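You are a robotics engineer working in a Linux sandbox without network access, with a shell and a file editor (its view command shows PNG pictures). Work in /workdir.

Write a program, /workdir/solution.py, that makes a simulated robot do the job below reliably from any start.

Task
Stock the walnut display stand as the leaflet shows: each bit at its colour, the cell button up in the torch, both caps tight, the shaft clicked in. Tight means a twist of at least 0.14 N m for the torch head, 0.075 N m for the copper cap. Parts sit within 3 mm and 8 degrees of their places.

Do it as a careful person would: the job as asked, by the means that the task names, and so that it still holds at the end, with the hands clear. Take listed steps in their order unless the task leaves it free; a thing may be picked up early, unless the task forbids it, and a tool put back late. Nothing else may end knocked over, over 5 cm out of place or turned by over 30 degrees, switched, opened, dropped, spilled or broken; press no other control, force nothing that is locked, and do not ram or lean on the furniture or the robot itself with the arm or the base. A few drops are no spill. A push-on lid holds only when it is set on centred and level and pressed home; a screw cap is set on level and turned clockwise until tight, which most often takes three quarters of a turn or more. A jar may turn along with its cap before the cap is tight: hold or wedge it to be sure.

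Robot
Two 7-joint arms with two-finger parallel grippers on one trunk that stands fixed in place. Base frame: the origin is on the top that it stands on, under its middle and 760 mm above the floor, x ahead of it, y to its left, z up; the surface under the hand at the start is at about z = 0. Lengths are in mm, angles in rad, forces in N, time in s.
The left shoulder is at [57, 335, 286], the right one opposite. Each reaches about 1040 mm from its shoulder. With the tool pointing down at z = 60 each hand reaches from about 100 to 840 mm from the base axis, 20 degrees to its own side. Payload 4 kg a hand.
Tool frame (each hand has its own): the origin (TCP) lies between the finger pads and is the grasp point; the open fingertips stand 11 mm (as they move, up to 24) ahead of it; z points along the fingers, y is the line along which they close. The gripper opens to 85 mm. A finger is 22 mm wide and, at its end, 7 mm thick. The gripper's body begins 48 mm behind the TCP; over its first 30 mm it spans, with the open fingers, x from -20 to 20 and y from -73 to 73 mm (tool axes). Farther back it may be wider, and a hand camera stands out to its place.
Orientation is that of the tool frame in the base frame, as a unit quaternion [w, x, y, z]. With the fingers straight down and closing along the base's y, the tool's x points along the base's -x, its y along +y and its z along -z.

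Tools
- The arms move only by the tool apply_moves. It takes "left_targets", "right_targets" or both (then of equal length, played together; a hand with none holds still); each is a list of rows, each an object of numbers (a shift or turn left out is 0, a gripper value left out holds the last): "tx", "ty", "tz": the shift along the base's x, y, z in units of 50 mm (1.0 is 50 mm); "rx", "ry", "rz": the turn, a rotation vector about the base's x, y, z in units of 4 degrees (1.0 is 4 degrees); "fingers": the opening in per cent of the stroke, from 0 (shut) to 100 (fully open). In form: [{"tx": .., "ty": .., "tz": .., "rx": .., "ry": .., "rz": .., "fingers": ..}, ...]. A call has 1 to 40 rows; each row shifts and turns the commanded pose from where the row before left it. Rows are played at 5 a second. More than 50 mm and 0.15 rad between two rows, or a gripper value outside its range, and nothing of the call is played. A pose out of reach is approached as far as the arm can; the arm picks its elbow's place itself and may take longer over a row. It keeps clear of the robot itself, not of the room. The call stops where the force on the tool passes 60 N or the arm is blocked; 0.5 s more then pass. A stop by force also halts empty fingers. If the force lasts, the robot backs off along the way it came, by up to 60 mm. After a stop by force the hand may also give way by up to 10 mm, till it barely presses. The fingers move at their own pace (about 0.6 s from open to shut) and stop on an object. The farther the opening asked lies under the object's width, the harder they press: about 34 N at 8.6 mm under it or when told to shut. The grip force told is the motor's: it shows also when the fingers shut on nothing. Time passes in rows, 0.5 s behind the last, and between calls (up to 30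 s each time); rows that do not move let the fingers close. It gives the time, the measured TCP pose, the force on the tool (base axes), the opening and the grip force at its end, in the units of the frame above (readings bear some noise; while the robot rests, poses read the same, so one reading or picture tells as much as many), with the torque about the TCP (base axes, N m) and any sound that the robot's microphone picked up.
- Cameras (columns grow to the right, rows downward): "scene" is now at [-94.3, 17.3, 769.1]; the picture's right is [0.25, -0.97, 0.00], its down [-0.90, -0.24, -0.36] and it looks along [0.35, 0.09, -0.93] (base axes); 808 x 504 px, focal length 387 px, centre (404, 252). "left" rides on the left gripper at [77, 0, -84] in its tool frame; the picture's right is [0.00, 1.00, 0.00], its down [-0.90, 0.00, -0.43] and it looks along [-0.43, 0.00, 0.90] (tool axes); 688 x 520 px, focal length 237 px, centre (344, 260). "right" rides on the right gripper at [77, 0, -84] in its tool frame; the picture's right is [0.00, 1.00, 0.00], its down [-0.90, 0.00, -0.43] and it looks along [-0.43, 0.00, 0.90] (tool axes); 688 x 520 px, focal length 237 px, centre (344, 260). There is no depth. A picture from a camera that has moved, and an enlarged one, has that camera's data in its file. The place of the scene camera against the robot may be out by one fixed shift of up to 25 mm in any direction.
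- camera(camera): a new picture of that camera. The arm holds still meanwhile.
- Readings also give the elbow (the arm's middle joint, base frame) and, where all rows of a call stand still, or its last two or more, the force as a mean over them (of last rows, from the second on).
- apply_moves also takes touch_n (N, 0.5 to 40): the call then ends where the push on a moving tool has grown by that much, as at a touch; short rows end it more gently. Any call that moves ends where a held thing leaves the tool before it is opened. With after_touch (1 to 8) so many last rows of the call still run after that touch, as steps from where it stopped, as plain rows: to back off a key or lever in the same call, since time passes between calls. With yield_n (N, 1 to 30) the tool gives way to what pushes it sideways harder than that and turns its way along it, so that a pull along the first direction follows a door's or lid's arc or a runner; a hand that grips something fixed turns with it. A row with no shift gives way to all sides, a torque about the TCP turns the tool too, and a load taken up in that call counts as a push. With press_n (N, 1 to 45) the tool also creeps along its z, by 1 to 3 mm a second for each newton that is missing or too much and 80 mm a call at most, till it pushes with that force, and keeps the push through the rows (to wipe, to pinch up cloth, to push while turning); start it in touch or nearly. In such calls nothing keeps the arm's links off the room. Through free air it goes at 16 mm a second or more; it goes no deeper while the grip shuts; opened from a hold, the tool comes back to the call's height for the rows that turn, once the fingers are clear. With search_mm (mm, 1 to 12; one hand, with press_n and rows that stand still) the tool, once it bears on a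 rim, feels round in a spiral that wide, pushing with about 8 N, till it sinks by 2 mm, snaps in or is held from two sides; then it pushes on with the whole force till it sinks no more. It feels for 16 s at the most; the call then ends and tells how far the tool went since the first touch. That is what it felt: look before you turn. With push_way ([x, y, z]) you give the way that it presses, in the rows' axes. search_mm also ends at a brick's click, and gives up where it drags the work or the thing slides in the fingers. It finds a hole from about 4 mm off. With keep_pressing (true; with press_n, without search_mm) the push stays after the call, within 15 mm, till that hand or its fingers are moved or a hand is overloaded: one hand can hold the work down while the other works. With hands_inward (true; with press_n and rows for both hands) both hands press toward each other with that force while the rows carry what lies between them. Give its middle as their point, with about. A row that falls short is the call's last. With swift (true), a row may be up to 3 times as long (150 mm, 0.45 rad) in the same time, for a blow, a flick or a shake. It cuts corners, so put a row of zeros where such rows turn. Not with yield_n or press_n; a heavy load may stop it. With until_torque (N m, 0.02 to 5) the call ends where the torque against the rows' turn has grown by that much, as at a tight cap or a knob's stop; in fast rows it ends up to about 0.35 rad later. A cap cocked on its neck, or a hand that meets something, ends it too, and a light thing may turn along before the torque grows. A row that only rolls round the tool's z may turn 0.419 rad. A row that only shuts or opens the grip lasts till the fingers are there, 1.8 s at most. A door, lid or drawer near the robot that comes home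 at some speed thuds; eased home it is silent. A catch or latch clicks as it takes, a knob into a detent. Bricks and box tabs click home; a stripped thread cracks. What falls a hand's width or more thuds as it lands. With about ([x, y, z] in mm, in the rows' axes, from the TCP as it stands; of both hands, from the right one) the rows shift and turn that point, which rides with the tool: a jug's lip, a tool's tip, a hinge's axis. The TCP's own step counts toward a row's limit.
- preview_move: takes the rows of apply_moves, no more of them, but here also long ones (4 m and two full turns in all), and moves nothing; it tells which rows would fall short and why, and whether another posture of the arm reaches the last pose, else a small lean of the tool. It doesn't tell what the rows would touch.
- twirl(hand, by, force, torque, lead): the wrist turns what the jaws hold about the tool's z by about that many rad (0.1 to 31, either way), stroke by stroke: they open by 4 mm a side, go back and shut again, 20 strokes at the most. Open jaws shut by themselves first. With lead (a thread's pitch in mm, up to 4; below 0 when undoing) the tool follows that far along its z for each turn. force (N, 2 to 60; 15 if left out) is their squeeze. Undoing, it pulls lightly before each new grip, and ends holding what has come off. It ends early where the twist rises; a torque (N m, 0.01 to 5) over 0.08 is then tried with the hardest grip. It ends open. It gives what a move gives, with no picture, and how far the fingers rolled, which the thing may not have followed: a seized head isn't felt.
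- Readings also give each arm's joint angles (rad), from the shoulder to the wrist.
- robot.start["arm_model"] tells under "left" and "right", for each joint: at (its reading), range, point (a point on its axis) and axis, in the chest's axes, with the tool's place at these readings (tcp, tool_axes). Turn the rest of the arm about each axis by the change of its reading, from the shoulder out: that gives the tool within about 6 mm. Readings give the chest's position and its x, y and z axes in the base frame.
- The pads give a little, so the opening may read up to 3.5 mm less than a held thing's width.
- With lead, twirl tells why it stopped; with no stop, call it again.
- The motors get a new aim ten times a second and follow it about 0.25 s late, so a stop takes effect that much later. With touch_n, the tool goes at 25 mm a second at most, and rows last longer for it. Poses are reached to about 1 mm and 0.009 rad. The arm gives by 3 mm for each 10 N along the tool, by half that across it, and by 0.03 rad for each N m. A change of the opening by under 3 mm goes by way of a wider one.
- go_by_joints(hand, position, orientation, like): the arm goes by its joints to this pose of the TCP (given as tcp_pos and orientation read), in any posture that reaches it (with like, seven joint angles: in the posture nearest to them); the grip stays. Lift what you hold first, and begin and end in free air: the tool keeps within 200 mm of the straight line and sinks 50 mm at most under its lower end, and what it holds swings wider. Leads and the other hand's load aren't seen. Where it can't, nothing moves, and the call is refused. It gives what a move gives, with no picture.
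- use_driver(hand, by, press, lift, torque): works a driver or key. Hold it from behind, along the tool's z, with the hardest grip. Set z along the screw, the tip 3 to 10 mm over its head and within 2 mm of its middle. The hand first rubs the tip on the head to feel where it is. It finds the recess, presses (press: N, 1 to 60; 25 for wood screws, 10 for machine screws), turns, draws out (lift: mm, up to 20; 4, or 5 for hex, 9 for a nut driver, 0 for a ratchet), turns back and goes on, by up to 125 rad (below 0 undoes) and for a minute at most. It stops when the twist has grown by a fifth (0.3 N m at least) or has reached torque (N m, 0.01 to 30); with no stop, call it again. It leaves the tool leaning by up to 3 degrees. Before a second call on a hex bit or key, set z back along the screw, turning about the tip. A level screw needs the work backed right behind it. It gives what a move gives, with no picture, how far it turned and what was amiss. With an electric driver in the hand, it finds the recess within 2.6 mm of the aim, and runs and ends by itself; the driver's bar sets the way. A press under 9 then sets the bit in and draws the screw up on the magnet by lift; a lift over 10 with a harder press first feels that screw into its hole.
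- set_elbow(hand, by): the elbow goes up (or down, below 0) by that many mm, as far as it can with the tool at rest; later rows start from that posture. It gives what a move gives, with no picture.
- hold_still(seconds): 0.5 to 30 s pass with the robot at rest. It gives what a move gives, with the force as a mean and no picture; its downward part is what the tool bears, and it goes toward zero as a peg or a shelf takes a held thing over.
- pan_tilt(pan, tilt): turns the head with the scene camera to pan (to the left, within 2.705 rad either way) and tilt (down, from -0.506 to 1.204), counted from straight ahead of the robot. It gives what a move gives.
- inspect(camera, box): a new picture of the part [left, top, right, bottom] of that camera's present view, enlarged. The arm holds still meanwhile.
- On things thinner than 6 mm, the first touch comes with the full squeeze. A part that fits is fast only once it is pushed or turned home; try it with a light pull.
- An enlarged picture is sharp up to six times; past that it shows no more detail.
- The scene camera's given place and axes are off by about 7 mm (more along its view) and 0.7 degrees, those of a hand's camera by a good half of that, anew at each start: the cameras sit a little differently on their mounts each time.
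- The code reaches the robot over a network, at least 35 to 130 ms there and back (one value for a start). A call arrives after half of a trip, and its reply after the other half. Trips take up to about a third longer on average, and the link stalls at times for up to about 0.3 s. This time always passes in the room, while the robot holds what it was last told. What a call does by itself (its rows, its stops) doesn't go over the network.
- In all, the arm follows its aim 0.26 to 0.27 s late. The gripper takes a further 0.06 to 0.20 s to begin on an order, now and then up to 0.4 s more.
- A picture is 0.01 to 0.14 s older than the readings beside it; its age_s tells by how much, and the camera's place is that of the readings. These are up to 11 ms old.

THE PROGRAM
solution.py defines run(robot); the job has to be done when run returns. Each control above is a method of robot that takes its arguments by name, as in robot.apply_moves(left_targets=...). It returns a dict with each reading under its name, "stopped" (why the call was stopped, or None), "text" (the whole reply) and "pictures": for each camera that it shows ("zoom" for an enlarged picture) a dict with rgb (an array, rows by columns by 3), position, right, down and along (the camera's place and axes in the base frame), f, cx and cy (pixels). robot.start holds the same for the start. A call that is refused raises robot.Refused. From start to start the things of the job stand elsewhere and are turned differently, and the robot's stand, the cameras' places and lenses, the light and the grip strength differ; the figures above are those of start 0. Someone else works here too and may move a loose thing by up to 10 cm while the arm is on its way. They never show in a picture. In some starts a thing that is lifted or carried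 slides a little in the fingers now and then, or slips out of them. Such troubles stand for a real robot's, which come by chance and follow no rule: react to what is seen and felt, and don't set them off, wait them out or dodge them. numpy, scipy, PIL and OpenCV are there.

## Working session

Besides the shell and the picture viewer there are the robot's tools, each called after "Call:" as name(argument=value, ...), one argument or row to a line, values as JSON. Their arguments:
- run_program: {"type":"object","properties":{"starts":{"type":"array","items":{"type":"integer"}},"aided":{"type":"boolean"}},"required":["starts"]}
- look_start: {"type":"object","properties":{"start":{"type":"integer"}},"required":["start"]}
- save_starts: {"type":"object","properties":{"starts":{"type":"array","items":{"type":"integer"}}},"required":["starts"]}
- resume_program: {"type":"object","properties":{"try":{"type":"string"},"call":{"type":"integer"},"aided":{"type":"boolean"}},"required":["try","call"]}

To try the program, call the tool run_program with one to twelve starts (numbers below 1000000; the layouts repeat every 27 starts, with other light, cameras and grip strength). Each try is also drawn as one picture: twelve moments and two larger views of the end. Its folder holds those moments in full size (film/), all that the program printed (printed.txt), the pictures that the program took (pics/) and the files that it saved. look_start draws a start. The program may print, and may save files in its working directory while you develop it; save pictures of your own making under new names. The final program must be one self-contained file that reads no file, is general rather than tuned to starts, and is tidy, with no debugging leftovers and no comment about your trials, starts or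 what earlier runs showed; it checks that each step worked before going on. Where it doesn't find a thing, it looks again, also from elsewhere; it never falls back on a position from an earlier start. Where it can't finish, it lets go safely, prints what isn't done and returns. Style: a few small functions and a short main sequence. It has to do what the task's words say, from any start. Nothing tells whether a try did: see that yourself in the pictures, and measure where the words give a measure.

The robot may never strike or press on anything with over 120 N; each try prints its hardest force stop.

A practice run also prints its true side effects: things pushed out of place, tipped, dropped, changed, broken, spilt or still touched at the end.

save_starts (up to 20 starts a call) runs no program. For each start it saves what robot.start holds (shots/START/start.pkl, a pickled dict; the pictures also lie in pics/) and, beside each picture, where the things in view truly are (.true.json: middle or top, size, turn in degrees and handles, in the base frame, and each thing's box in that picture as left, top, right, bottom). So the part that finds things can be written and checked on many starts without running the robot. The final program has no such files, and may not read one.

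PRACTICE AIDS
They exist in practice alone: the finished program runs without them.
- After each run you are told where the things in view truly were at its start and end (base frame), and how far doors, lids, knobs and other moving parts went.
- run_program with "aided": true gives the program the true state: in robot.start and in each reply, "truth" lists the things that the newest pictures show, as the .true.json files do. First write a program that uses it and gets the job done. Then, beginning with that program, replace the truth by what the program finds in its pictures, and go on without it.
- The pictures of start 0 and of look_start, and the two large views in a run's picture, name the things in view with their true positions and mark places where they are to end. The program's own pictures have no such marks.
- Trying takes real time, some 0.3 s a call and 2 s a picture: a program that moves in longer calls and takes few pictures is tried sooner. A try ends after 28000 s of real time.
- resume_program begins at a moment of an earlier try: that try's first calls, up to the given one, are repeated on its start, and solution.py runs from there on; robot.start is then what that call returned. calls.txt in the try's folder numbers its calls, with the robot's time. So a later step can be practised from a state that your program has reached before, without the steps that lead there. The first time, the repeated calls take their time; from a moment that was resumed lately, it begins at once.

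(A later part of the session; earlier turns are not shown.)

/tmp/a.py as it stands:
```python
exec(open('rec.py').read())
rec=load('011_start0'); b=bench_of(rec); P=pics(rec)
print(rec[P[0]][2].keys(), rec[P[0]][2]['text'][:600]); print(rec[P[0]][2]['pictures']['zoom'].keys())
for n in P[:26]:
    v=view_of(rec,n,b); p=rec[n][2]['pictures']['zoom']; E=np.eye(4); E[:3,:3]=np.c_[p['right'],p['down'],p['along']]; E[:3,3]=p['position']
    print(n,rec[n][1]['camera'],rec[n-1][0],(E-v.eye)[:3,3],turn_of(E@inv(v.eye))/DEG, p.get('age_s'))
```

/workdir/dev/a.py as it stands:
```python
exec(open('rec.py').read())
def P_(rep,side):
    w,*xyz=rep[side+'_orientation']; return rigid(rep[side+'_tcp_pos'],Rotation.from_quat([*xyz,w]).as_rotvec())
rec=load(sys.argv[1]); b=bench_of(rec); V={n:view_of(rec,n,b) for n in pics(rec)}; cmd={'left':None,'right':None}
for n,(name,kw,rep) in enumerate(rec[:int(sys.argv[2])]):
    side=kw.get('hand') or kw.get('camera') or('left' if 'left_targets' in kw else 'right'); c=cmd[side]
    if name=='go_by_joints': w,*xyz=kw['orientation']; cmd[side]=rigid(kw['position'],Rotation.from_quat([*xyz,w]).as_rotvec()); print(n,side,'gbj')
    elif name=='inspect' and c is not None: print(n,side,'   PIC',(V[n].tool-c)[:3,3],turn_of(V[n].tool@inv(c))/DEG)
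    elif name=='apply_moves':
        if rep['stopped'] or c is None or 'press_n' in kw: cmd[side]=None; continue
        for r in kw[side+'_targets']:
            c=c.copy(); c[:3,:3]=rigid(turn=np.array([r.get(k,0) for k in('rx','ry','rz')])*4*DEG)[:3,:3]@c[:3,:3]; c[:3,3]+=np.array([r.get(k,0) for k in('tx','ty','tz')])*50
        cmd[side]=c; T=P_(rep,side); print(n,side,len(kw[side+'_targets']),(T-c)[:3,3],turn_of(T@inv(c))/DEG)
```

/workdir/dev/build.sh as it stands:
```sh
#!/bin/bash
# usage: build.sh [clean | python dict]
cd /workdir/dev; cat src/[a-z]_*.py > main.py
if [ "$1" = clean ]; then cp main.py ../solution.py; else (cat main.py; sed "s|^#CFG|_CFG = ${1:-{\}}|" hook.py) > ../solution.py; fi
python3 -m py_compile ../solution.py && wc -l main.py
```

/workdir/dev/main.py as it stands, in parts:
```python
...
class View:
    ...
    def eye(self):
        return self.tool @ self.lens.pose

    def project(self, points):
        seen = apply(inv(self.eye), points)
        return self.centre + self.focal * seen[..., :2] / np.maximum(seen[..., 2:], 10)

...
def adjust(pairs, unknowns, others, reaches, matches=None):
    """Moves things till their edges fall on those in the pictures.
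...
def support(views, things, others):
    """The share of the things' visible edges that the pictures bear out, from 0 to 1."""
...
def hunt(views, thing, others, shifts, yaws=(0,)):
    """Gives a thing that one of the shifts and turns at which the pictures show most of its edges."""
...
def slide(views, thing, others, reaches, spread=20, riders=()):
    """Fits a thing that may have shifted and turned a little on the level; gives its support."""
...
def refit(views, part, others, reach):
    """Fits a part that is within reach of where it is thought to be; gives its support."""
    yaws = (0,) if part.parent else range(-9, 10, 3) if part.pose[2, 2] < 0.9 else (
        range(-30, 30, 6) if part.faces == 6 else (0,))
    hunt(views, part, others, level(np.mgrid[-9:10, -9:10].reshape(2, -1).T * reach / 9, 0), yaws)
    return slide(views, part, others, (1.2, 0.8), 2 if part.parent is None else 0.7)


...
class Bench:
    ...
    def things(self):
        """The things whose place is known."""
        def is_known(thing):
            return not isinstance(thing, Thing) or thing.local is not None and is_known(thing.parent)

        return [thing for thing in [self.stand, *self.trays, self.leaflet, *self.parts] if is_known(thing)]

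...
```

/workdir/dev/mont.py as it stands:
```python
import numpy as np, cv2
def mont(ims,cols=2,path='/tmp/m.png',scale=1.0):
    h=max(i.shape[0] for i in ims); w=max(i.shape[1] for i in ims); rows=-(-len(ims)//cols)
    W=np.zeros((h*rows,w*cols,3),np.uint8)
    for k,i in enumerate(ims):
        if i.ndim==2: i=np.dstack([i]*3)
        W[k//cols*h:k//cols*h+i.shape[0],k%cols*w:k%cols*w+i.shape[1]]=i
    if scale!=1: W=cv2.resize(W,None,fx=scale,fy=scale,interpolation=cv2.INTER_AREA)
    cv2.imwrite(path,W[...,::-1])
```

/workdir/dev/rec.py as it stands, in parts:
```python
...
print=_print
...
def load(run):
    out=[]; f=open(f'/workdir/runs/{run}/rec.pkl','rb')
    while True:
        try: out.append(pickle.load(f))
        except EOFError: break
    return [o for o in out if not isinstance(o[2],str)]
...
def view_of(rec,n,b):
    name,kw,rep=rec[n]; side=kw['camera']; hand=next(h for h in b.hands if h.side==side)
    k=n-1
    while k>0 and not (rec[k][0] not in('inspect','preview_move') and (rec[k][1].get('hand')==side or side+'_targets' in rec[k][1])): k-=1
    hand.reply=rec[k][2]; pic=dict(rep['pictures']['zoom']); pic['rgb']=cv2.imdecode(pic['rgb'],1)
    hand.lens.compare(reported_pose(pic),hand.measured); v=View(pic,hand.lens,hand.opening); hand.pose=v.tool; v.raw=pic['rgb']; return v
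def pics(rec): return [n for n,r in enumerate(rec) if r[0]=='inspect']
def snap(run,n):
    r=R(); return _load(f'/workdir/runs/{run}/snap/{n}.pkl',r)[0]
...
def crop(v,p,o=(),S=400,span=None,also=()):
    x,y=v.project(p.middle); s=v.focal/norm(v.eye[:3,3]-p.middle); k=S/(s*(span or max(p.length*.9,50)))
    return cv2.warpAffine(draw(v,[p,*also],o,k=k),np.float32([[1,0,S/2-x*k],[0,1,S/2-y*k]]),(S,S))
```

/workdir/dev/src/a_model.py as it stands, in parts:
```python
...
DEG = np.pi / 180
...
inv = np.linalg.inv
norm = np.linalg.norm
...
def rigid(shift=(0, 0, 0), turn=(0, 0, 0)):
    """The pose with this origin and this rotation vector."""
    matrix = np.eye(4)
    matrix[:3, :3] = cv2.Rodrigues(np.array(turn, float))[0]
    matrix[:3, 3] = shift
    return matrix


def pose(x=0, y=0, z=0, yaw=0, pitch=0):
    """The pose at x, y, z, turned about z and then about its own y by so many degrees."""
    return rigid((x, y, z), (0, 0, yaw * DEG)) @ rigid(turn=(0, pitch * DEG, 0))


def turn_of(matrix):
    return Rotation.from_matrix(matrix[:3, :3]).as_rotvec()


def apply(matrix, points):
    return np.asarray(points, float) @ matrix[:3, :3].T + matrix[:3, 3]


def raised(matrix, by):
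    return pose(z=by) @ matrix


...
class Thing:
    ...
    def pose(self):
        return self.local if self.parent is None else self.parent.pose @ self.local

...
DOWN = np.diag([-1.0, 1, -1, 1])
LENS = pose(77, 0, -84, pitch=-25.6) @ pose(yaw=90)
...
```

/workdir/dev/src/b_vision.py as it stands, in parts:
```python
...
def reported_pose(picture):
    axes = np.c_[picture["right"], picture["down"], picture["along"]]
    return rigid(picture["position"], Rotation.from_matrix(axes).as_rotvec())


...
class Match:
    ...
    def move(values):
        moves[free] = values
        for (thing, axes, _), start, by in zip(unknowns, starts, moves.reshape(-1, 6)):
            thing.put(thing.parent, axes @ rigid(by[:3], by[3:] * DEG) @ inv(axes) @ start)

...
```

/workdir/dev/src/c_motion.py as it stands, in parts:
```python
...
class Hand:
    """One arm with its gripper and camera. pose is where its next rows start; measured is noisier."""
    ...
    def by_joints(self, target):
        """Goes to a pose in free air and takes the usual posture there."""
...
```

```bash
cd /workdir/dev; python3 a.py 014_start0 200 2>&1 | cut -c1-100 | head -120
```

```text
2 right gbj
4 left gbj
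5 right    PIC [ 0.06  0.17 -0.33] [ 0.19  0.09 -0.07]
6 left    PIC [ 0.55 -0.14  0.02] [-0.07  0.06 -0.  ]
7 left 27 [-1.04  0.77 -0.44] [ 0.   -0.29 -0.01]
9 right 17 [ 0.36  0.29 -0.37] [-0.15  0.03 -0.04]
10 right    PIC [ 0.14  0.21 -0.49] [-0.18  0.12 -0.04]
12 right 23 [-0.51  0.26  0.35] [0.03 0.04 0.14]
13 right    PIC [-0.6   0.19  0.29] [ 0.12 -0.06  0.13]
15 right 22 [ 0.21  0.11 -0.3 ] [ 0.04  0.11 -0.03]
16 right    PIC [ 0.23  0.33 -0.46] [-0.05 -0.07 -0.06]
17 right 22 [ 0.12  0.71 -0.06] [-0.08 -0.1   0.08]
19 left 29 [-0.2   0.42 -0.94] [ 0.11 -0.21 -0.03]
20 left    PIC [-0.5   0.57 -0.9 ] [ 0.25 -0.17 -0.04]
22 left 1 [-0.4   0.42 -2.54] [-0.02 -0.3  -0.03]
23 left gbj
24 left 23 [-0.77  0.94 -0.4 ] [-0.26  0.22 -0.02]
25 left    PIC [-1.1   0.94 -0.55] [-0.27  0.05  0.03]
27 left 23 [-0.45  1.06 -0.76] [-0.16  0.09  0.16]
28 left    PIC [-0.41  1.17 -0.83] [-0.14 -0.08  0.15]
29 left 35 [ 0.99  1.51 -0.34] [-0.08  0.03  0.14]
30 right 1 [ 0.32  0.11 -1.46] [-0.16 -0.24  0.08]
31 right gbj
32 right 27 [-0.7  0.5  0.7] [-0.11  0.11 -0.23]
33 right    PIC [-0.91  0.7   0.62] [-0.09  0.2  -0.2 ]
34 left    PIC [ 1.25  1.5  -0.41] [-0.16  0.03  0.12]
35 right    PIC [-0.82  0.61  0.61] [-0.08  0.21 -0.2 ]
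36 right    PIC [-0.82  0.59  0.61] [-0.08  0.21 -0.21]
37 left 1 [1.09 2.41 0.66] [-0.31 -0.09  0.14]
38 left gbj
39 left 27 [ 0.9  0.3 -1.1] [-0.14 -0.08 -0.02]
42 right 15 [-0.9  -0.08  1.13] [-0.25 -0.03  0.06]
43 right    PIC [-0.86 -0.15  0.81] [-0.28  0.05 -0.04]
44 right 3 [-1.42  0.98  0.4 ] [0.16 0.14 0.22]
45 right 9 [-1.22  0.28  0.55] [0.16 0.14 0.22]
46 right 1 [-1.22  0.38  0.65] [0.16 0.14 0.22]
47 right 4 [-1.62 -0.22  1.15] [0.16 0.14 0.08]
48 right 20 [-1.11 -0.3   1.25] [-0.03 -0.02 -0.07]
49 right    PIC [-1.11 -0.06  1.22] [-0.12  0.04 -0.01]
50 right 3 [-1.48  0.06  1.36] [ 0.03 -0.08 -0.2 ]
58 left 22 [ 0.55  1.69 -1.77] [-0.2   0.33 -0.22]
59 left    PIC [ 0.56  1.71 -1.74] [-0.18  0.28 -0.23]
60 left 2 [ 0.79  0.5  -1.31] [-0.14  0.15  0.1 ]
61 left 11 [ 0.79  0.3  -2.33] [-0.14  0.15  0.1 ]
62 left 1 [ 0.59  0.5  -2.63] [-0.21  0.    0.12]
63 left 4 [ 1.09  0.8  -1.73] [-0.14  0.15  0.1 ]
64 left 4 [ 1.39  0.5  -2.44] [-0.07 -0.06  0.11]
65 left gbj
66 left 19 [-0.17 -0.16  0.53] [-0.05 -0.26  0.06]
67 left    PIC [-0.11 -0.27  0.59] [ 0.04 -0.19  0.01]
68 left 3 [-0.36  0.24  0.91] [-0.16 -0.02  0.11]
95 right gbj
96 right 26 [-0.24  0.12  0.02] [-0.17 -0.09 -0.04]
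97 right    PIC [-0.3   0.12  0.07] [-0.13 -0.08 -0.05]
98 right 5 [ 0.75  0.91 -0.49] [ 0.14  0.03 -0.15]
99 right 5 [-0.35 -0.09 -0.82] [ 0.11 -0.08 -0.15]
100 right 1 [-0.35 -0.09 -0.62] [ 0.11 -0.08 -0.15]
101 right 4 [-0.65  0.01 -1.12] [ 0.11 -0.08 -0.15]
102 right 7 [-2.05  0.61  0.4 ] [ 0.11 -0.08 -0.15]
103 right gbj
104 right 23 [ 0.55 -0.67  0.92] [-0.18  0.12 -0.14]
105 right    PIC [ 0.54 -0.65  1.  ] [-0.18  0.12 -0.19]
106 right 3 [ 0.98 -0.61 -0.18] [-0.35  0.2   0.1 ]
107 right 21 [ 1.28 -0.11  0.32] [-0.35  0.09 -0.01]
108 right 1 [ 0.88 -0.11  0.22] [0.22 0.26 0.03]
109 right 5 [0.38 0.29 1.12] [-0.11 -0.   -0.04]
110 right    PIC [ 0.7  -0.23  0.49] [-0.21  0.14 -0.05]
113 right 22 [0.87 0.64 0.22] [ 0.02 -0.02  0.03]
114 right    PIC [ 0.84  0.5  -0.07] [0.12 0.01 0.07]
115 right 6 [1.45 1.02 0.61] [-0.07  0.01 -0.21]
116 right 5 [1.85 0.02 0.22] [-0.07  0.01 -0.21]
117 right 1 [1.85 0.12 0.32] [-0.07  0.01 -0.21]
118 right 4 [1.05 0.62 0.62] [-0.07  0.01 -0.21]
119 right 19 [ 1.41 -0.08  0.02] [ 0.09  0.13 -0.06]
120 right    PIC [ 1.31 -0.07 -0.05] [ 0.12  0.06 -0.06]
121 right 3 [ 0.79 -0.64 -0.67] [-0.13  0.04  0.21]
139 right gbj
140 right 21 [ 0.17 -0.61  0.16] [0.11 0.03 0.22]
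141 right    PIC [ 0.35 -0.62 -0.04] [ 0.14 -0.11  0.19]
142 right 5 [ 0.05 -0.24 -0.57] [0.14 0.21 0.09]
143 right 6 [ 0.05 -0.74  0.98] [0.14 0.21 0.09]
144 right 1 [ 0.15 -0.84  1.08] [0.17 0.1  0.09]
145 right 4 [-0.05 -0.64  0.38] [0.17 0.1  0.09]
146 right 3 [ 0.35 -0.14  0.16] [0.17 0.1  0.09]
147 right gbj
148 right 17 [ 0.74 -0.36  0.86] [-0.16  0.04 -0.25]
149 right    PIC [ 0.67 -0.56  0.26] [-0.08 -0.06 -0.26]
150 right 3 [ 0.29 -1.49 -0.69] [-0.28 -0.01 -0.2 ]
171 right gbj
172 right 25 [ 0.5 -0.7  0.1] [-0.06  0.22  0.27]
176 left gbj
177 left 22 [ 0.93  0.13 -0.02] [-0.11 -0.04  0.07]
178 left    PIC [ 0.81  0.29 -0.26] [-0.18 -0.02  0.05]
179 left 4 [-0.02  0.08 -0.23] [-0.02  0.19  0.18]
180 left 6 [ 0.38 -0.32 -0.8 ] [0.13 0.13 0.18]
181 left 1 [ 0.38 -0.22 -0.5 ] [0.13 0.13 0.18]
182 left 4 [ 0.98 -0.22 -0.  ] [0.13 0.13 0.18]
183 left 17 [-0.25 -0.5  -0.6 ] [-0.02 -0.14 -0.01]
184 left    PIC [ 0.04 -0.15 -0.58] [-0.02  0.03  0.01]
185 left 3 [-0.16  0.59 -0.22] [ 0.22 -0.02  0.16]
```

```bash
cd /workdir/dev; cat > a.py <<'E'
exec(open('rec.py').read())
rec=load('014_start0'); print(pics(rec))
b=snap('014_start0',169)
ims=[]
for n in (178,184,191,198):
    v=view_of(rec,n,b); h=b.parts[1]; s=b.parts[6]
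    c=v.project(apply(h.pose,[0,0,80]) if n>180 else s.middle); x,y=c.astype(int)
    im=v.raw[max(y-110,0):y+110,max(x-110,0):x+110]; print(v.focal,v.raw.shape,c)
    ims.append(cv2.resize(im,(660,660),interpolation=cv2.INTER_CUBIC))
cv2.imwrite('/tmp/m.png',np.vstack([np.hstack(ims[:2]),np.hstack(ims[2:])])[...,::-1])
E
python3 a.py; grep -l snap ../runs/00*/printed.txt
```

```text
[5, 6, 10, 13, 16, 20, 25, 28, 33, 34, 35, 36, 43, 49, 54, 59, 67, 72, 76, 82, 90, 97, 105, 110, 114, 120, 127, 135, 141, 149, 156, 161, 169, 178, 184, 191, 198, 205, 212, 221, 232, 241, 250]
622.3 (520, 688, 3) [343.13 259.91]
603.9 (520, 688, 3) [342.26 248.02]
592.5 (520, 688, 3) [342.49 245.73]
595.1 (520, 688, 3) [343.6  249.62]
../runs/008_start0/printed.txt
```

View /tmp/m.png

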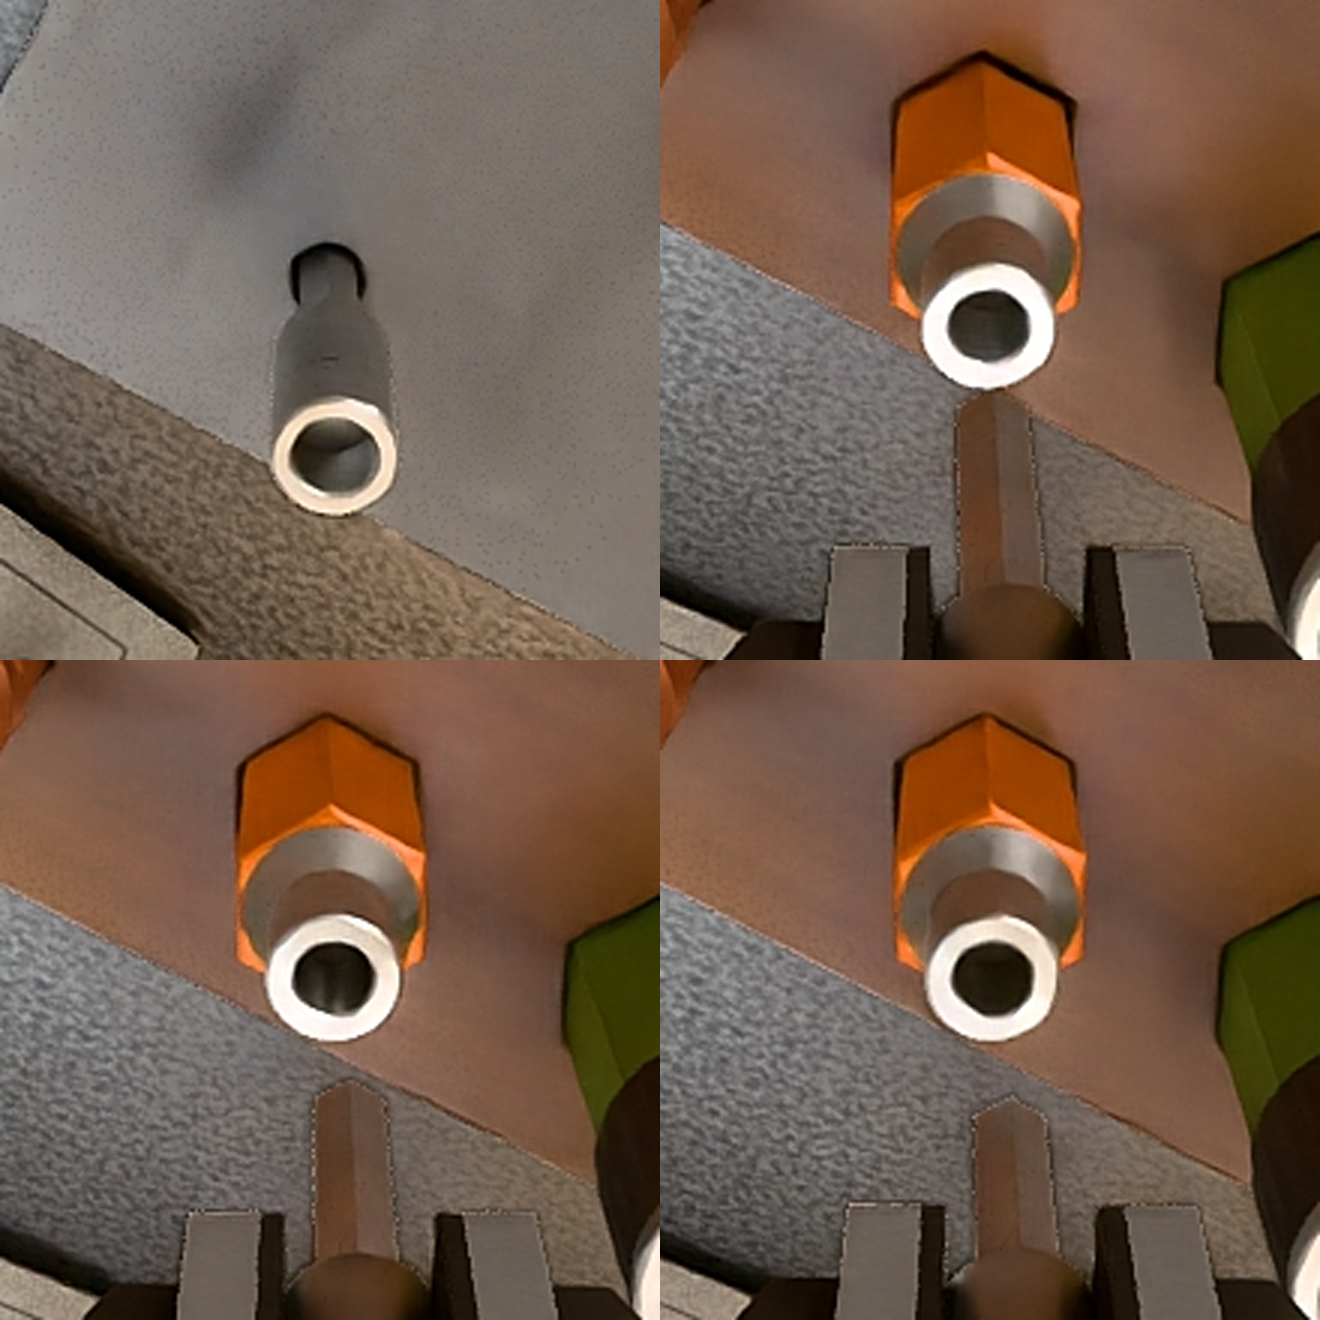

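```bash
cd /workdir/dev; cat src/a_model.py src/b_vision.py src/c_motion.py > ../solution.py; cat >> ../solution.py <<'E'

def run(robot):
    np.set_printoptions(suppress=True, linewidth=250, precision=2)
    h = Hand(robot, "right"); T = pose(330, -150, 260) @ DOWN
    h.move(raised(h.pose, 60)); h.by_joints(T)
    cmd = T.copy(); out = []
    def pic(tag):
        p = robot.inspect(camera="right", box=[300, 220, 415, 307])["pictures"]["zoom"]
        E = reported_pose(p) @ inv(LENS)
        out.append((tag, np.r_[(E - cmd)[:3, 3], turn_of(E @ inv(cmd)) / DEG], np.r_[(h.measured - cmd)[:3, 3]], h.reply["clock"]))
    def go(d, n, **g):
        h.reply = robot.apply_moves(right_targets=[dict(tx=d[0] / 50, ty=d[1] / 50, tz=d[2] / 50)] * n, **g)
        cmd[:3, 3] += np.array(d) * n
    pic("gbj")
    for L, n, g in [(0.1, 1, {}), (0.4, 1, {}), (1, 1, {}), (2.5, 1, {}), (0.1, 10, {}), (0.4, 4, dict(touch_n=3)), (1.6, 1, dict(touch_n=3)), (0, 2, {})]:
        for k in range(7 if L else 2):
            go((0, 0, -L), n, **g); pic(f"{L}x{n}{'t' if g else ''}")
    for k in range(6):
        go((0.6 * (-1) ** k, 0, 0), 1); pic("x.6")
    import pickle; pickle.dump(out, open("out.pkl", "wb"))
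E
```

```text
(no output)
```

Call:
run_program(
  starts=[0],
)

```text
start 0: the program ran to its end; ended at 80 s after 117 calls; force stops 0; side effects: none; picture: runs/015_start0/film.png
truly, at the start (base frame, mm): walnut display stand middle [248.0, 17.0, 16.0], turned -93.0 degrees; torch barrel middle [329.0, -155.0, 41.0], turned -90.0 degrees; driver handle middle [313.0, 297.0, 44.0], turned -80.0 degrees; copper capsule middle [247.0, -290.0, 26.0], turned 109.0 degrees; pocket pen middle [315.0, -227.0, 65.0], turned -90.0 degrees; mini pry bar middle [335.0, -255.0, 55.0], turned -90.0 degrees; purple cell middle [477.0, -236.0, 33.0], turned 121.0 degrees; bit rail middle [198.0, 244.0, 27.0], turned -80.0 degrees; long red bit middle [238.0, 251.0, 30.0], turned -80.0 degrees; long orange bit middle [283.0, 217.0, 30.0], turned -80.0 degrees; long yellow bit middle [268.0, 299.0, 30.0], turned -80.0 degrees; long green bit middle [231.0, 293.0, 30.0], turned -80.0 degrees; long blue bit middle [275.0, 258.0, 30.0], turned -80.0 degrees; long white bit middle [245.0, 210.0, 30.0], turned -80.0 degrees; brass compass middle [217.0, -171.0, 28.0], turned -90.0 degrees; brass token middle [215.0, -242.0, 23.0], turned -90.0 degrees
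truly, at the end (base frame, mm): walnut display stand middle [248.0, 17.0, 16.0], turned -93.0 degrees; torch barrel middle [329.0, -155.0, 41.0], turned -90.0 degrees; driver handle middle [313.0, 297.0, 44.0], turned -80.0 degrees; copper capsule middle [247.0, -290.0, 26.0], turned 109.0 degrees; pocket pen middle [315.0, -227.0, 65.0], turned -90.0 degrees; mini pry bar middle [335.0, -255.0, 55.0], turned -90.0 degrees; purple cell middle [477.0, -236.0, 33.0], turned 121.0 degrees; bit rail middle [198.0, 244.0, 27.0], turned -80.0 degrees; long red bit middle [238.0, 251.0, 30.0], turned -80.0 degrees; long orange bit middle [283.0, 217.0, 30.0], turned -80.0 degrees; long yellow bit middle [268.0, 299.0, 30.0], turned -80.0 degrees; long green bit middle [231.0, 293.0, 30.0], turned -80.0 degrees; long blue bit middle [275.0, 258.0, 30.0], turned -80.0 degrees; long white bit middle [245.0, 210.0, 30.0], turned -80.0 degrees; brass compass middle [217.0, -171.0, 28.0], turned -90.0 degrees; brass token middle [215.0, -242.0, 23.0], turned -90.0 degrees
```

```bash
cd /workdir/dev; python3 -c "
import pickle,numpy as np
np.set_printoptions(suppress=True,linewidth=200,precision=2)
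o=pickle.load(open('../runs/015_start0/out.pkl','rb'))
b=np.mean([x[1][:3]-x[2] for x in o],0); r=np.mean([x[1][3:] for x in o],0)
for t,e,m,c in o: print(t.ljust(8),e[:3]-b,e[3:]-r,round(c,1))
"
```

```text
gbj      [ 0.05 -0.24  0.47] [-0.02 -0.04 -0.01] 3.2
0.1x1    [ 0.18 -0.1   0.51] [-0.    0.01 -0.  ] 4.2
0.1x1    [ 0.2  -0.11  0.63] [-0.01 -0.01 -0.  ] 5.2
0.1x1    [-0.04  0.82 -0.41] [ 0.01  0.02 -0.01] 6.2
0.1x1    [-0.    0.82 -0.17] [ 0.01 -0.01 -0.01] 7.3
0.1x1    [-0.01  0.82 -0.08] [ 0.02  0.   -0.01] 8.3
0.1x1    [ 0.42 -0.21 -0.15] [ 0.   -0.02 -0.02] 9.3
0.1x1    [ 0.41 -0.11 -0.06] [ 0.01 -0.02 -0.02] 10.4
0.4x1    [ 0.18 -0.23 -0.79] [-0.02  0.01 -0.01] 11.4
0.4x1    [ 0.32 -0.24 -0.35] [-0.02 -0.02 -0.01] 12.4
0.4x1    [0.31 0.91 0.04] [ 0.   -0.01  0.  ] 13.4
0.4x1    [1.16 0.29 0.49] [ 0.    0.02 -0.01] 14.4
0.4x1    [ 0.3  -0.2  -0.07] [-0.01 -0.01  0.  ] 15.5
0.4x1    [ 0.17 -0.26 -0.7 ] [0.02 0.02 0.01] 16.5
0.4x1    [ 0.3  -0.28 -0.17] [ 0.01 -0.01  0.  ] 17.5
1x1      [ 0.27 -0.28 -0.6 ] [-0.    0.01  0.01] 18.6
1x1      [ 0.06 -0.27 -0.61] [0.01 0.02 0.01] 19.7
1x1      [ 0.08 -0.28  0.41] [0.   0.01 0.  ] 20.7
1x1      [0.29 0.04 0.02] [-0.    0.    0.03] 21.8
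1x1      [-0.05  0.92 -0.11] [-0.01  0.03  0.02] 22.8
1x1      [-1.01  0.64  0.02] [0.01 0.   0.01] 23.8
1x1      [-0.89  0.51 -0.06] [-0.   -0.01  0.  ] 24.8
2.5x1    [-0.63 -0.41  0.11] [-0.    0.01 -0.01] 25.9
2.5x1    [ 0.04  0.25 -0.03] [-0.01 -0.03 -0.03] 26.9
2.5x1    [-0.13  0.5  -0.09] [ 0.    0.01 -0.01] 27.9
2.5x1    [-0.12  0.35 -0.39] [0.01 0.01 0.03] 29.1
2.5x1    [-0.93 -0.02 -0.39] [-0.01  0.01 -0.01] 30.3
2.5x1    [-0.42  0.44 -0.09] [0.01 0.01 0.01] 31.3
2.5x1    [-0.75  0.23 -0.72] [0.01 0.03 0.  ] 32.3
0.1x10   [-0.72  0.21  0.41] [ 0.01  0.01 -0.  ] 35.1
0.1x10   [-0.07  0.18  0.46] [-0.   -0.03 -0.01] 38.0
0.1x10   [-0.12  0.4  -0.79] [-0.01  0.01 -0.  ] 40.8
0.1x10   [-0.11  0.4   0.22] [-0.01  0.    0.  ] 43.6
0.1x10   [-0.13 -0.2   0.01] [ 0.    0.01 -0.01] 46.4
0.1x10   [-0.12 -0.12 -0.09] [-0.    0.01 -0.02] 49.2
0.1x10   [-0.12 -0.3   0.21] [-0.01  0.01 -0.  ] 52.0
0.4x4t   [ 0.55 -0.19 -0.02] [-0.   -0.04  0.01] 53.7
0.4x4t   [-0.    0.32 -0.87] [ 0.   -0.    0.01] 55.3
0.4x4t   [-0.23  0.18 -0.29] [-0.01  0.01 -0.01] 57.1
0.4x4t   [-0.09  0.33  0.44] [ 0.   -0.01  0.02] 58.7
0.4x4t   [-0.7  -0.05 -0.77] [ 0.01 -0.01  0.02] 60.3
0.4x4t   [-0.6  -0.09 -0.17] [-0.01 -0.01  0.01] 61.9
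0.4x4t   [0.36 0.01 0.39] [ 0.    0.02 -0.  ] 63.5
1.6x1t   [ 0.54  0.12 -0.62] [ 0.02  0.03 -0.01] 64.6
1.6x1t   [0.37 0.01 0.01] [-0.    0.01  0.01] 65.5
1.6x1t   [0.79 0.19 0.32] [ 0.    0.   -0.01] 66.6
1.6x1t   [ 0.68  0.21 -0.29] [-0.02  0.01  0.03] 67.7
1.6x1t   [0.49 0.34 0.32] [0.01 0.   0.01] 68.8
1.6x1t   [ 0.58  0.32 -0.09] [-0.    0.01  0.02] 69.8
1.6x1t   [ 0.33  0.29 -0.15] [-0.01 -0.02  0.  ] 70.9
0x2      [ 0.21  0.29 -0.16] [-0.01 -0.01 -0.01] 72.1
0x2      [ 0.21  0.29 -0.16] [-0.01 -0.01 -0.  ] 73.3
x.6      [ 0.6   0.49 -0.07] [-0.   -0.01 -0.01] 74.4
x.6      [ 0.12  0.19 -0.25] [-0.01 -0.02 -0.  ] 75.4
x.6      [-0.49  0.19 -0.26] [-0.01 -0.01 -0.  ] 76.4
x.6      [ 0.11  0.19 -0.26] [-0.01 -0.01 -0.  ] 77.4
x.6      [ 0.98 -0.6  -0.19] [ 0.    0.01 -0.01] 78.4
x.6      [ 0.43 -0.69 -0.15] [-0.   -0.02  0.  ] 79.5
```

```bash
cd /workdir/dev; cat > a.py <<'E'
import pickle,numpy as np
np.set_printoptions(suppress=True,linewidth=200,precision=2)
o=pickle.load(open('../runs/015_start0/out.pkl','rb'))
b=np.mean([x[1][:3]-x[2] for x in o],0)
c=np.zeros(3); P=[];C=[];s=1
for t,e,m,_ in o:
    if t=='x.6': c[0]+=.6*s; s=-s
    elif t!='gbj': L,n=t.rstrip('t').split('x'); c[2]-=float(L)*int(n)
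    P.append(c+e[:3]-b); C.append(c.copy())
P=np.array(P);C=np.array(C)
keep=[0]+[i for i in range(1,len(P)) if np.linalg.norm(P[i]-P[i-1])>.3]; Q=P[keep]; print(len(Q))
g=np.arange(-1.6,1.6,.05); kz=np.arange(0,1.6,.004); res=[]
Ez=np.exp(2j*np.pi*np.outer(Q[:,2],kz))
for kx in g:
    S=np.abs((np.exp(2j*np.pi*(kx*Q[:,0]+np.outer(g,Q[:,1])))@Ez))/len(Q)
    for i,j in zip(*np.where(S>.55)): res.append((S[i,j],kx,g[i],kz[j]))
res.sort(reverse=True); sh=[]
for r in res:
    if np.linalg.norm(r[1:])>.45 and all(np.linalg.norm((np.array(r[1:])-q[1:])*[1,1,8])>.4 for q in sh): sh.append(np.array(r)); print(np.round(sh[-1],3), 1/np.linalg.norm(r[1:]))
    if len(sh)>12: break
E
python3 a.py; sed -n 1,12p ../runs/015_start0/calls.txt | cut -c1-300
```

```text
44
[ 0.61 -0.65  0.85  0.04] 0.9337495547007786
[ 0.58 -0.05 -0.45  0.  ] 2.208630521496936
[0.58 0.05 0.45 0.  ] 2.208630521496923
1 1.1 s apply_moves
2 3.2 s go_by_joints
3 3.3 s inspect
4 4.2 s apply_moves
5 4.3 s inspect
6 5.2 s apply_moves
7 5.3 s inspect
8 6.2 s apply_moves
9 6.4 s inspect
10 7.3 s apply_moves
11 7.4 s inspect
12 8.3 s apply_moves
```

```bash
cd /workdir/dev; cat > a.py <<'E'
import glob,json,cv2,numpy as np
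np.set_printoptions(suppress=True,linewidth=200,precision=2)
F=sorted(glob.glob('../runs/015_start0/pics/*zoom.png')); print(len(F), open(F[0][:-3]+'json').read()[:500])
def L(f):
    j=json.load(open(f[:-3]+'json')); return cv2.imread(f,0).astype(np.float32),j
a,ja=L(F[0])
for f in F[1:24]:
    b,jb=L(f)
    W=np.eye(2,3,dtype=np.float32)
    _,W=cv2.findTransformECC(cv2.GaussianBlur(a,(0,0),2),cv2.GaussianBlur(b,(0,0),2),W,cv2.MOTION_AFFINE,(3,60,1e-5))
    c=np.array([344,260.]); got=W[:,:2]@c+W[:,2]-c
    def ax(j): return np.array([j['right'],j['down'],j['along']]).T, np.array(j['position'])
    A,p=ax(ja); B,q=ax(jb); fo=ja['f']; cc=np.array([ja['cx'],ja['cy']])
    ray=A@[*(c-cc)/fo,1]; X=p+ray*(10-p[2])/ray[2]; s=np.linalg.inv(B)@(X-q); pred=cc+fo*s[:2]/s[2]-c
    print(f[-12:-9],q-p,'got',got,'pred',pred,'roll',round(np.degrees(W[1,0]-W[0,1])/2,3)); a,ja=b,jb
E
python3 a.py
```

```text
58 {"position": [252.2, -149.9, 345.2], "right": [0.0051, 1.0, -0.005], "down": [0.9023, -0.0025, 0.4312], "along": [0.4312, -0.0067, -0.9022], "f": 1416.5, "cx": 263.3, "cy": 239.1, "age_s": 0.044}
005 [0.2 0.1 0. ] got [-0.83  0.71] pred [-0.78  0.47] roll -0.005
008 [0. 0. 0.] got [ 0.05 -0.32] pred [ 0.14 -0.31] roll 0.004
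010 [-0.2  0.9 -1.1] got [-4.1   3.94] pred [-3.66  3.16] roll -0.022
012 [0.  0.  0.1] got [-0.01 -0.86] pred [-0.02 -0.8 ] roll 0.003
014 [0. 0. 0.] got [-0.09  0.19] pred [-0.14  0.19] roll -0.004
016 [ 0.4 -1.  -0.2] got [ 4.53 -1.14] pred [ 4.29 -1.55] roll 0.021
019 [0.  0.1 0. ] got [-0.12 -0.04] pred [-0.52  0.13] roll -0.002
021 [-0.2 -0.1 -1.1] got [0.25 2.93] pred [1.13 3.08] roll -0.019
023 [0.1 0.  0. ] got [ 0.05 -0.62] pred [ 0.15 -0.98] roll -0.0
025 [0.  1.1 0. ] got [-4.56  0.82] pred [-5.05  0.14] roll 0.01
027 [ 0.9 -0.6  0.1] got [ 3.53 -4.74] pred [ 2.62 -2.38] roll 0.005
029 [-0.9 -0.5 -1. ] got [1.28 6.18] pred [2.02 4.1 ] roll -0.011
032 [-0.1 -0.1 -1. ] got [-0.14  2.62] pred [-0.01  2.54] roll -0.008
034 [0.1 0.  0.1] got [ 0.13 -0.8 ] pred [ 0.13 -1.03] roll -0.015
036 [ 0.   0.  -1.4] got [0.07 2.81] pred [0.38 2.86] roll 0.0
038 [-0.2  0.  -1. ] got [0.16 2.08] pred [0.03 2.59] roll -0.002
041 [0. 0. 0.] got [ 0.09 -0.54] pred [ 0.14 -0.32] roll -0.003
043 [ 0.2  0.3 -1.4] got [0.11 2.85] pred [-0.91  1.56] roll -0.003
045 [-0.3  0.9 -1.1] got [-4.24  3.4 ] pred [-3.18  3.58] roll -0.048
047 [-1.  -0.3 -0.9] got [1.52 5.82] pred [0.83 4.52] roll -0.035
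049 [ 0.1 -0.1 -1.1] got [0.5  2.18] pred [1.03 1.11] roll -0.01
052 [ 0.3 -0.9 -2.3] got [5.25 2.95] pred [4.14 3.57] roll 0.019
054 [ 0.6  0.7 -2.7] got [-3.87  2.55] pred [-1.81  1.53] roll -0.077
```

```bash
cd /workdir/runs; grep -n -i -B8 -A3 snap 008_start0/printed.txt | cut -c1-330 | head -40; grep -n "search_mm" 008_start0/solution.py 007_start0/solution.py | cut -c1-220; grep -h "search\|since the first" 00[3-8]_start0/printed.txt | cut -c1-260 | head -30
```

```text
65-twirl          t=345.4 p=[280.5  64.9 161.4] F=[-0.9, -0.3, -0.7] mF=[0.24, 0.05, -0.46] M=[0.01, 0.02, -0.02] o=30.0 g=33.2 stop=the wrist has no room to roll ['fingers rolled: 0.0', 'strokes: 0', 'stopped: the wrist has no room to roll']
66-twirl          t=347.6 p=[280.5  64.9 161.4] F=[-0.1, 1.0, -0.5] mF=[-0.09, 0.02, -0.4] M=[-0.01, 0.0, -0.01] o=30.0 g=33.0 stop=the wrist has no room to roll ['fingers rolled: 0.0', 'strokes: 0', 'stopped: the wrist has no room to roll']
67-   err [0.8 1.4 0.1] [ 0.15 -0.07  0.28]
68-at part        t=358.6 p=[324.2 235.9  70.3] F=[-0.6, -0.4, -0.8] mF=None M=[-0.03, 0.01, 0.0] o=26.2 g=0.1 stop=None []
69-gripped        t=359.9 p=[324.3 235.9  70.2] F=[0.1, 0.0, -0.2] mF=[-0.01, -0.12, 0.18] M=[0.02, -0.01, -0.04] o=12.0 g=33.9 stop=None []
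70-up             t=363.2 p=[323.5 236.  191.3] F=[0.5, -0.5, -0.9] mF=[-0.19, -0.19, 0.36] M=[-0.03, -0.02, -0.02] o=12.0 g=33.9 stop=None []
71-target [278.8  65.1 152.2]
72-above          t=367.5 p=[278.7  64.1 156.2] F=[-0.7, 0.4, -0.5] mF=None M=[-0.01, 0.04, -0.03] o=12.0 g=33.9 stop=None []
73:search         t=370.4 p=[279.3  63.8 138.2] F=[0.1, 0.1, 0.9] mF=[-0.37, 0.24, 3.47] M=[-0.01, 0.02, -0.02] o=12.0 g=34.2 stop=stopped in row 3 (left hand): it sank and bears again, or is held from two sides; the commanded pose is now the measured one ['the left tool went since the first touch: [-0.1, -0.6, -0.8]', 'heard: s
74-   sank [-0.5  1.3 14. ]
75-pull           t=371.9 p=[280.   64.5 142.5] F=[0.2, 0.1, -0.6] mF=None M=[0.0, 0.0, -0.01] o=12.0 g=33.9 stop=None []
76-open           t=373.2 p=[280.   64.5 142.5] F=[-0.9, 0.2, 0.3] mF=[0.01, -0.07, -0.37] M=[0.03, -0.01, -0.01] o=20.7 g=0.0 stop=None []
008_start0/solution.py:84:    still(arm,3,'search',press_n=force,search_mm=search,push_way=[0,0,-1]); print('   sank',(p-arm.p).round(1))
search         t=56.1 p=[280.6 115.8  80.8] F=[2.3, 4.3, 6.7] mF=[-0.22, 0.11, 6.82] M=[0.14, -0.15, 0.05] o=23.8 g=33.5 stop=None ['the right tool went since the first touch: [-0.5, -1.0, 0.0]']
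search         t=99.4 p=[275.8  16.1  58.5] F=[2.4, -1.1, 9.3] mF=[-0.61, -0.29, 6.53] M=[0.08, -0.08, 0.07] o=16.4 g=33.6 stop=None ['the right tool went since the first touch: [-1.2, 0.6, 0.0]']
search         t=130.1 p=[279.6  67.2  71.3] F=[-0.3, -0.8, 0.5] mF=[-0.6, 0.76, 5.36] M=[-0.02, 0.0, 0.0] o=20.6 g=33.5 stop=stopped in row 3 (left hand): it sank and bears again, or is held from two sides; the commanded pose is now the measured one ['the lef
search         t=178.5 p=[282.3 116.  105. ] F=[1.4, 0.0, 8.4] mF=[-1.43, -0.33, 6.23] M=[0.02, -0.01, 0.05] o=17.8 g=34.1 stop=None ['the right tool went since the first touch: [-0.4, -1.6, -0.1]']
search         t=220.2 p=[275.9  15.4  84.2] F=[-0.9, -0.2, 5.5] mF=[0.3, -0.1, 4.58] M=[0.03, 0.1, -0.02] o=19.7 g=33.2 stop=None ['the right tool went since the first touch: [-0.7, 0.0, -2.7]']
search         t=343.0 p=[280.5  64.9 161.4] F=[-0.3, 0.2, -0.5] mF=[0.01, 0.02, -0.25] M=[0.0, -0.02, 0.0] o=30.0 g=33.2 stop=None ["right hand out of reach, approached as far as the arm can: row 2, 3 (row 2: the arm would meet the robot's body; short by 0.0 
search         t=370.4 p=[279.3  63.8 138.2] F=[0.1, 0.1, 0.9] mF=[-0.37, 0.24, 3.47] M=[-0.01, 0.02, -0.02] o=12.0 g=34.2 stop=stopped in row 3 (left hand): it sank and bears again, or is held from two sides; the commanded pose is now the measured one ['the l
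```

```bash
cd /workdir/dev; git init -q . 2>/dev/null; git add -A src hook.py >/dev/null 2>&1; git commit -qm "before insertion rework" >/dev/null 2>&1; ./build.sh "{'maxbad':5}"; cat > a.py <<'E'
exec(open('rec.py').read())
rec=load('014_start0'); b=snap('014_start0',169); ims=[]
for n,k in ((127,4),(135,4),(161,5),(169,5)):
    v=view_of(rec,n,b); p=b.parts[k]; o=b.things(); p.local=pose(z=46 if k==4 else 66)
    slide([v],b.stand,o,(2,1),2); hl=p.holder.local
    s=refit([v],p.holder,o,2)
    hunt([v],p,o,np.outer(np.arange(-8,8,.5),[0,0,1]))
    adjust([(v,p)],[(p,rigid(p.middle),(.2,.2,5,0,0,0))],o,(2,1,.7))
    print(n,p.name,p.local[:3,3],support([v],[p],o),'holder',s,p.holder.local[:3,3]); ims.append(crop(v,p,o,500,70,[p.holder])); p.holder.local=hl
cv2.imwrite('/tmp/m.png',np.vstack([np.hstack(ims[:2]),np.hstack(ims[2:])])[...,::-1])
E
python3 a.py
```

```text
1374 main.py
127 copper cap [-0.23 -0.19 51.8 ] 0.4797238189510748 holder 0.27460285019357633 [-1.07 28.36 10.  ]
135 copper cap [ 0.72  0.91 48.52] 0.519724281962103 holder 0.2958146172667841 [ 2.15 27.85 10.  ]
161 torch head [-0.21  0.1  68.42] 0.7458729820779562 holder 0.4673591094096834 [-102.04   28.56   10.  ]
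169 torch head [-0.72 -0.44 64.52] 0.6958672246746609 holder 0.4830360093097593 [-101.07   29.07   10.  ]
```

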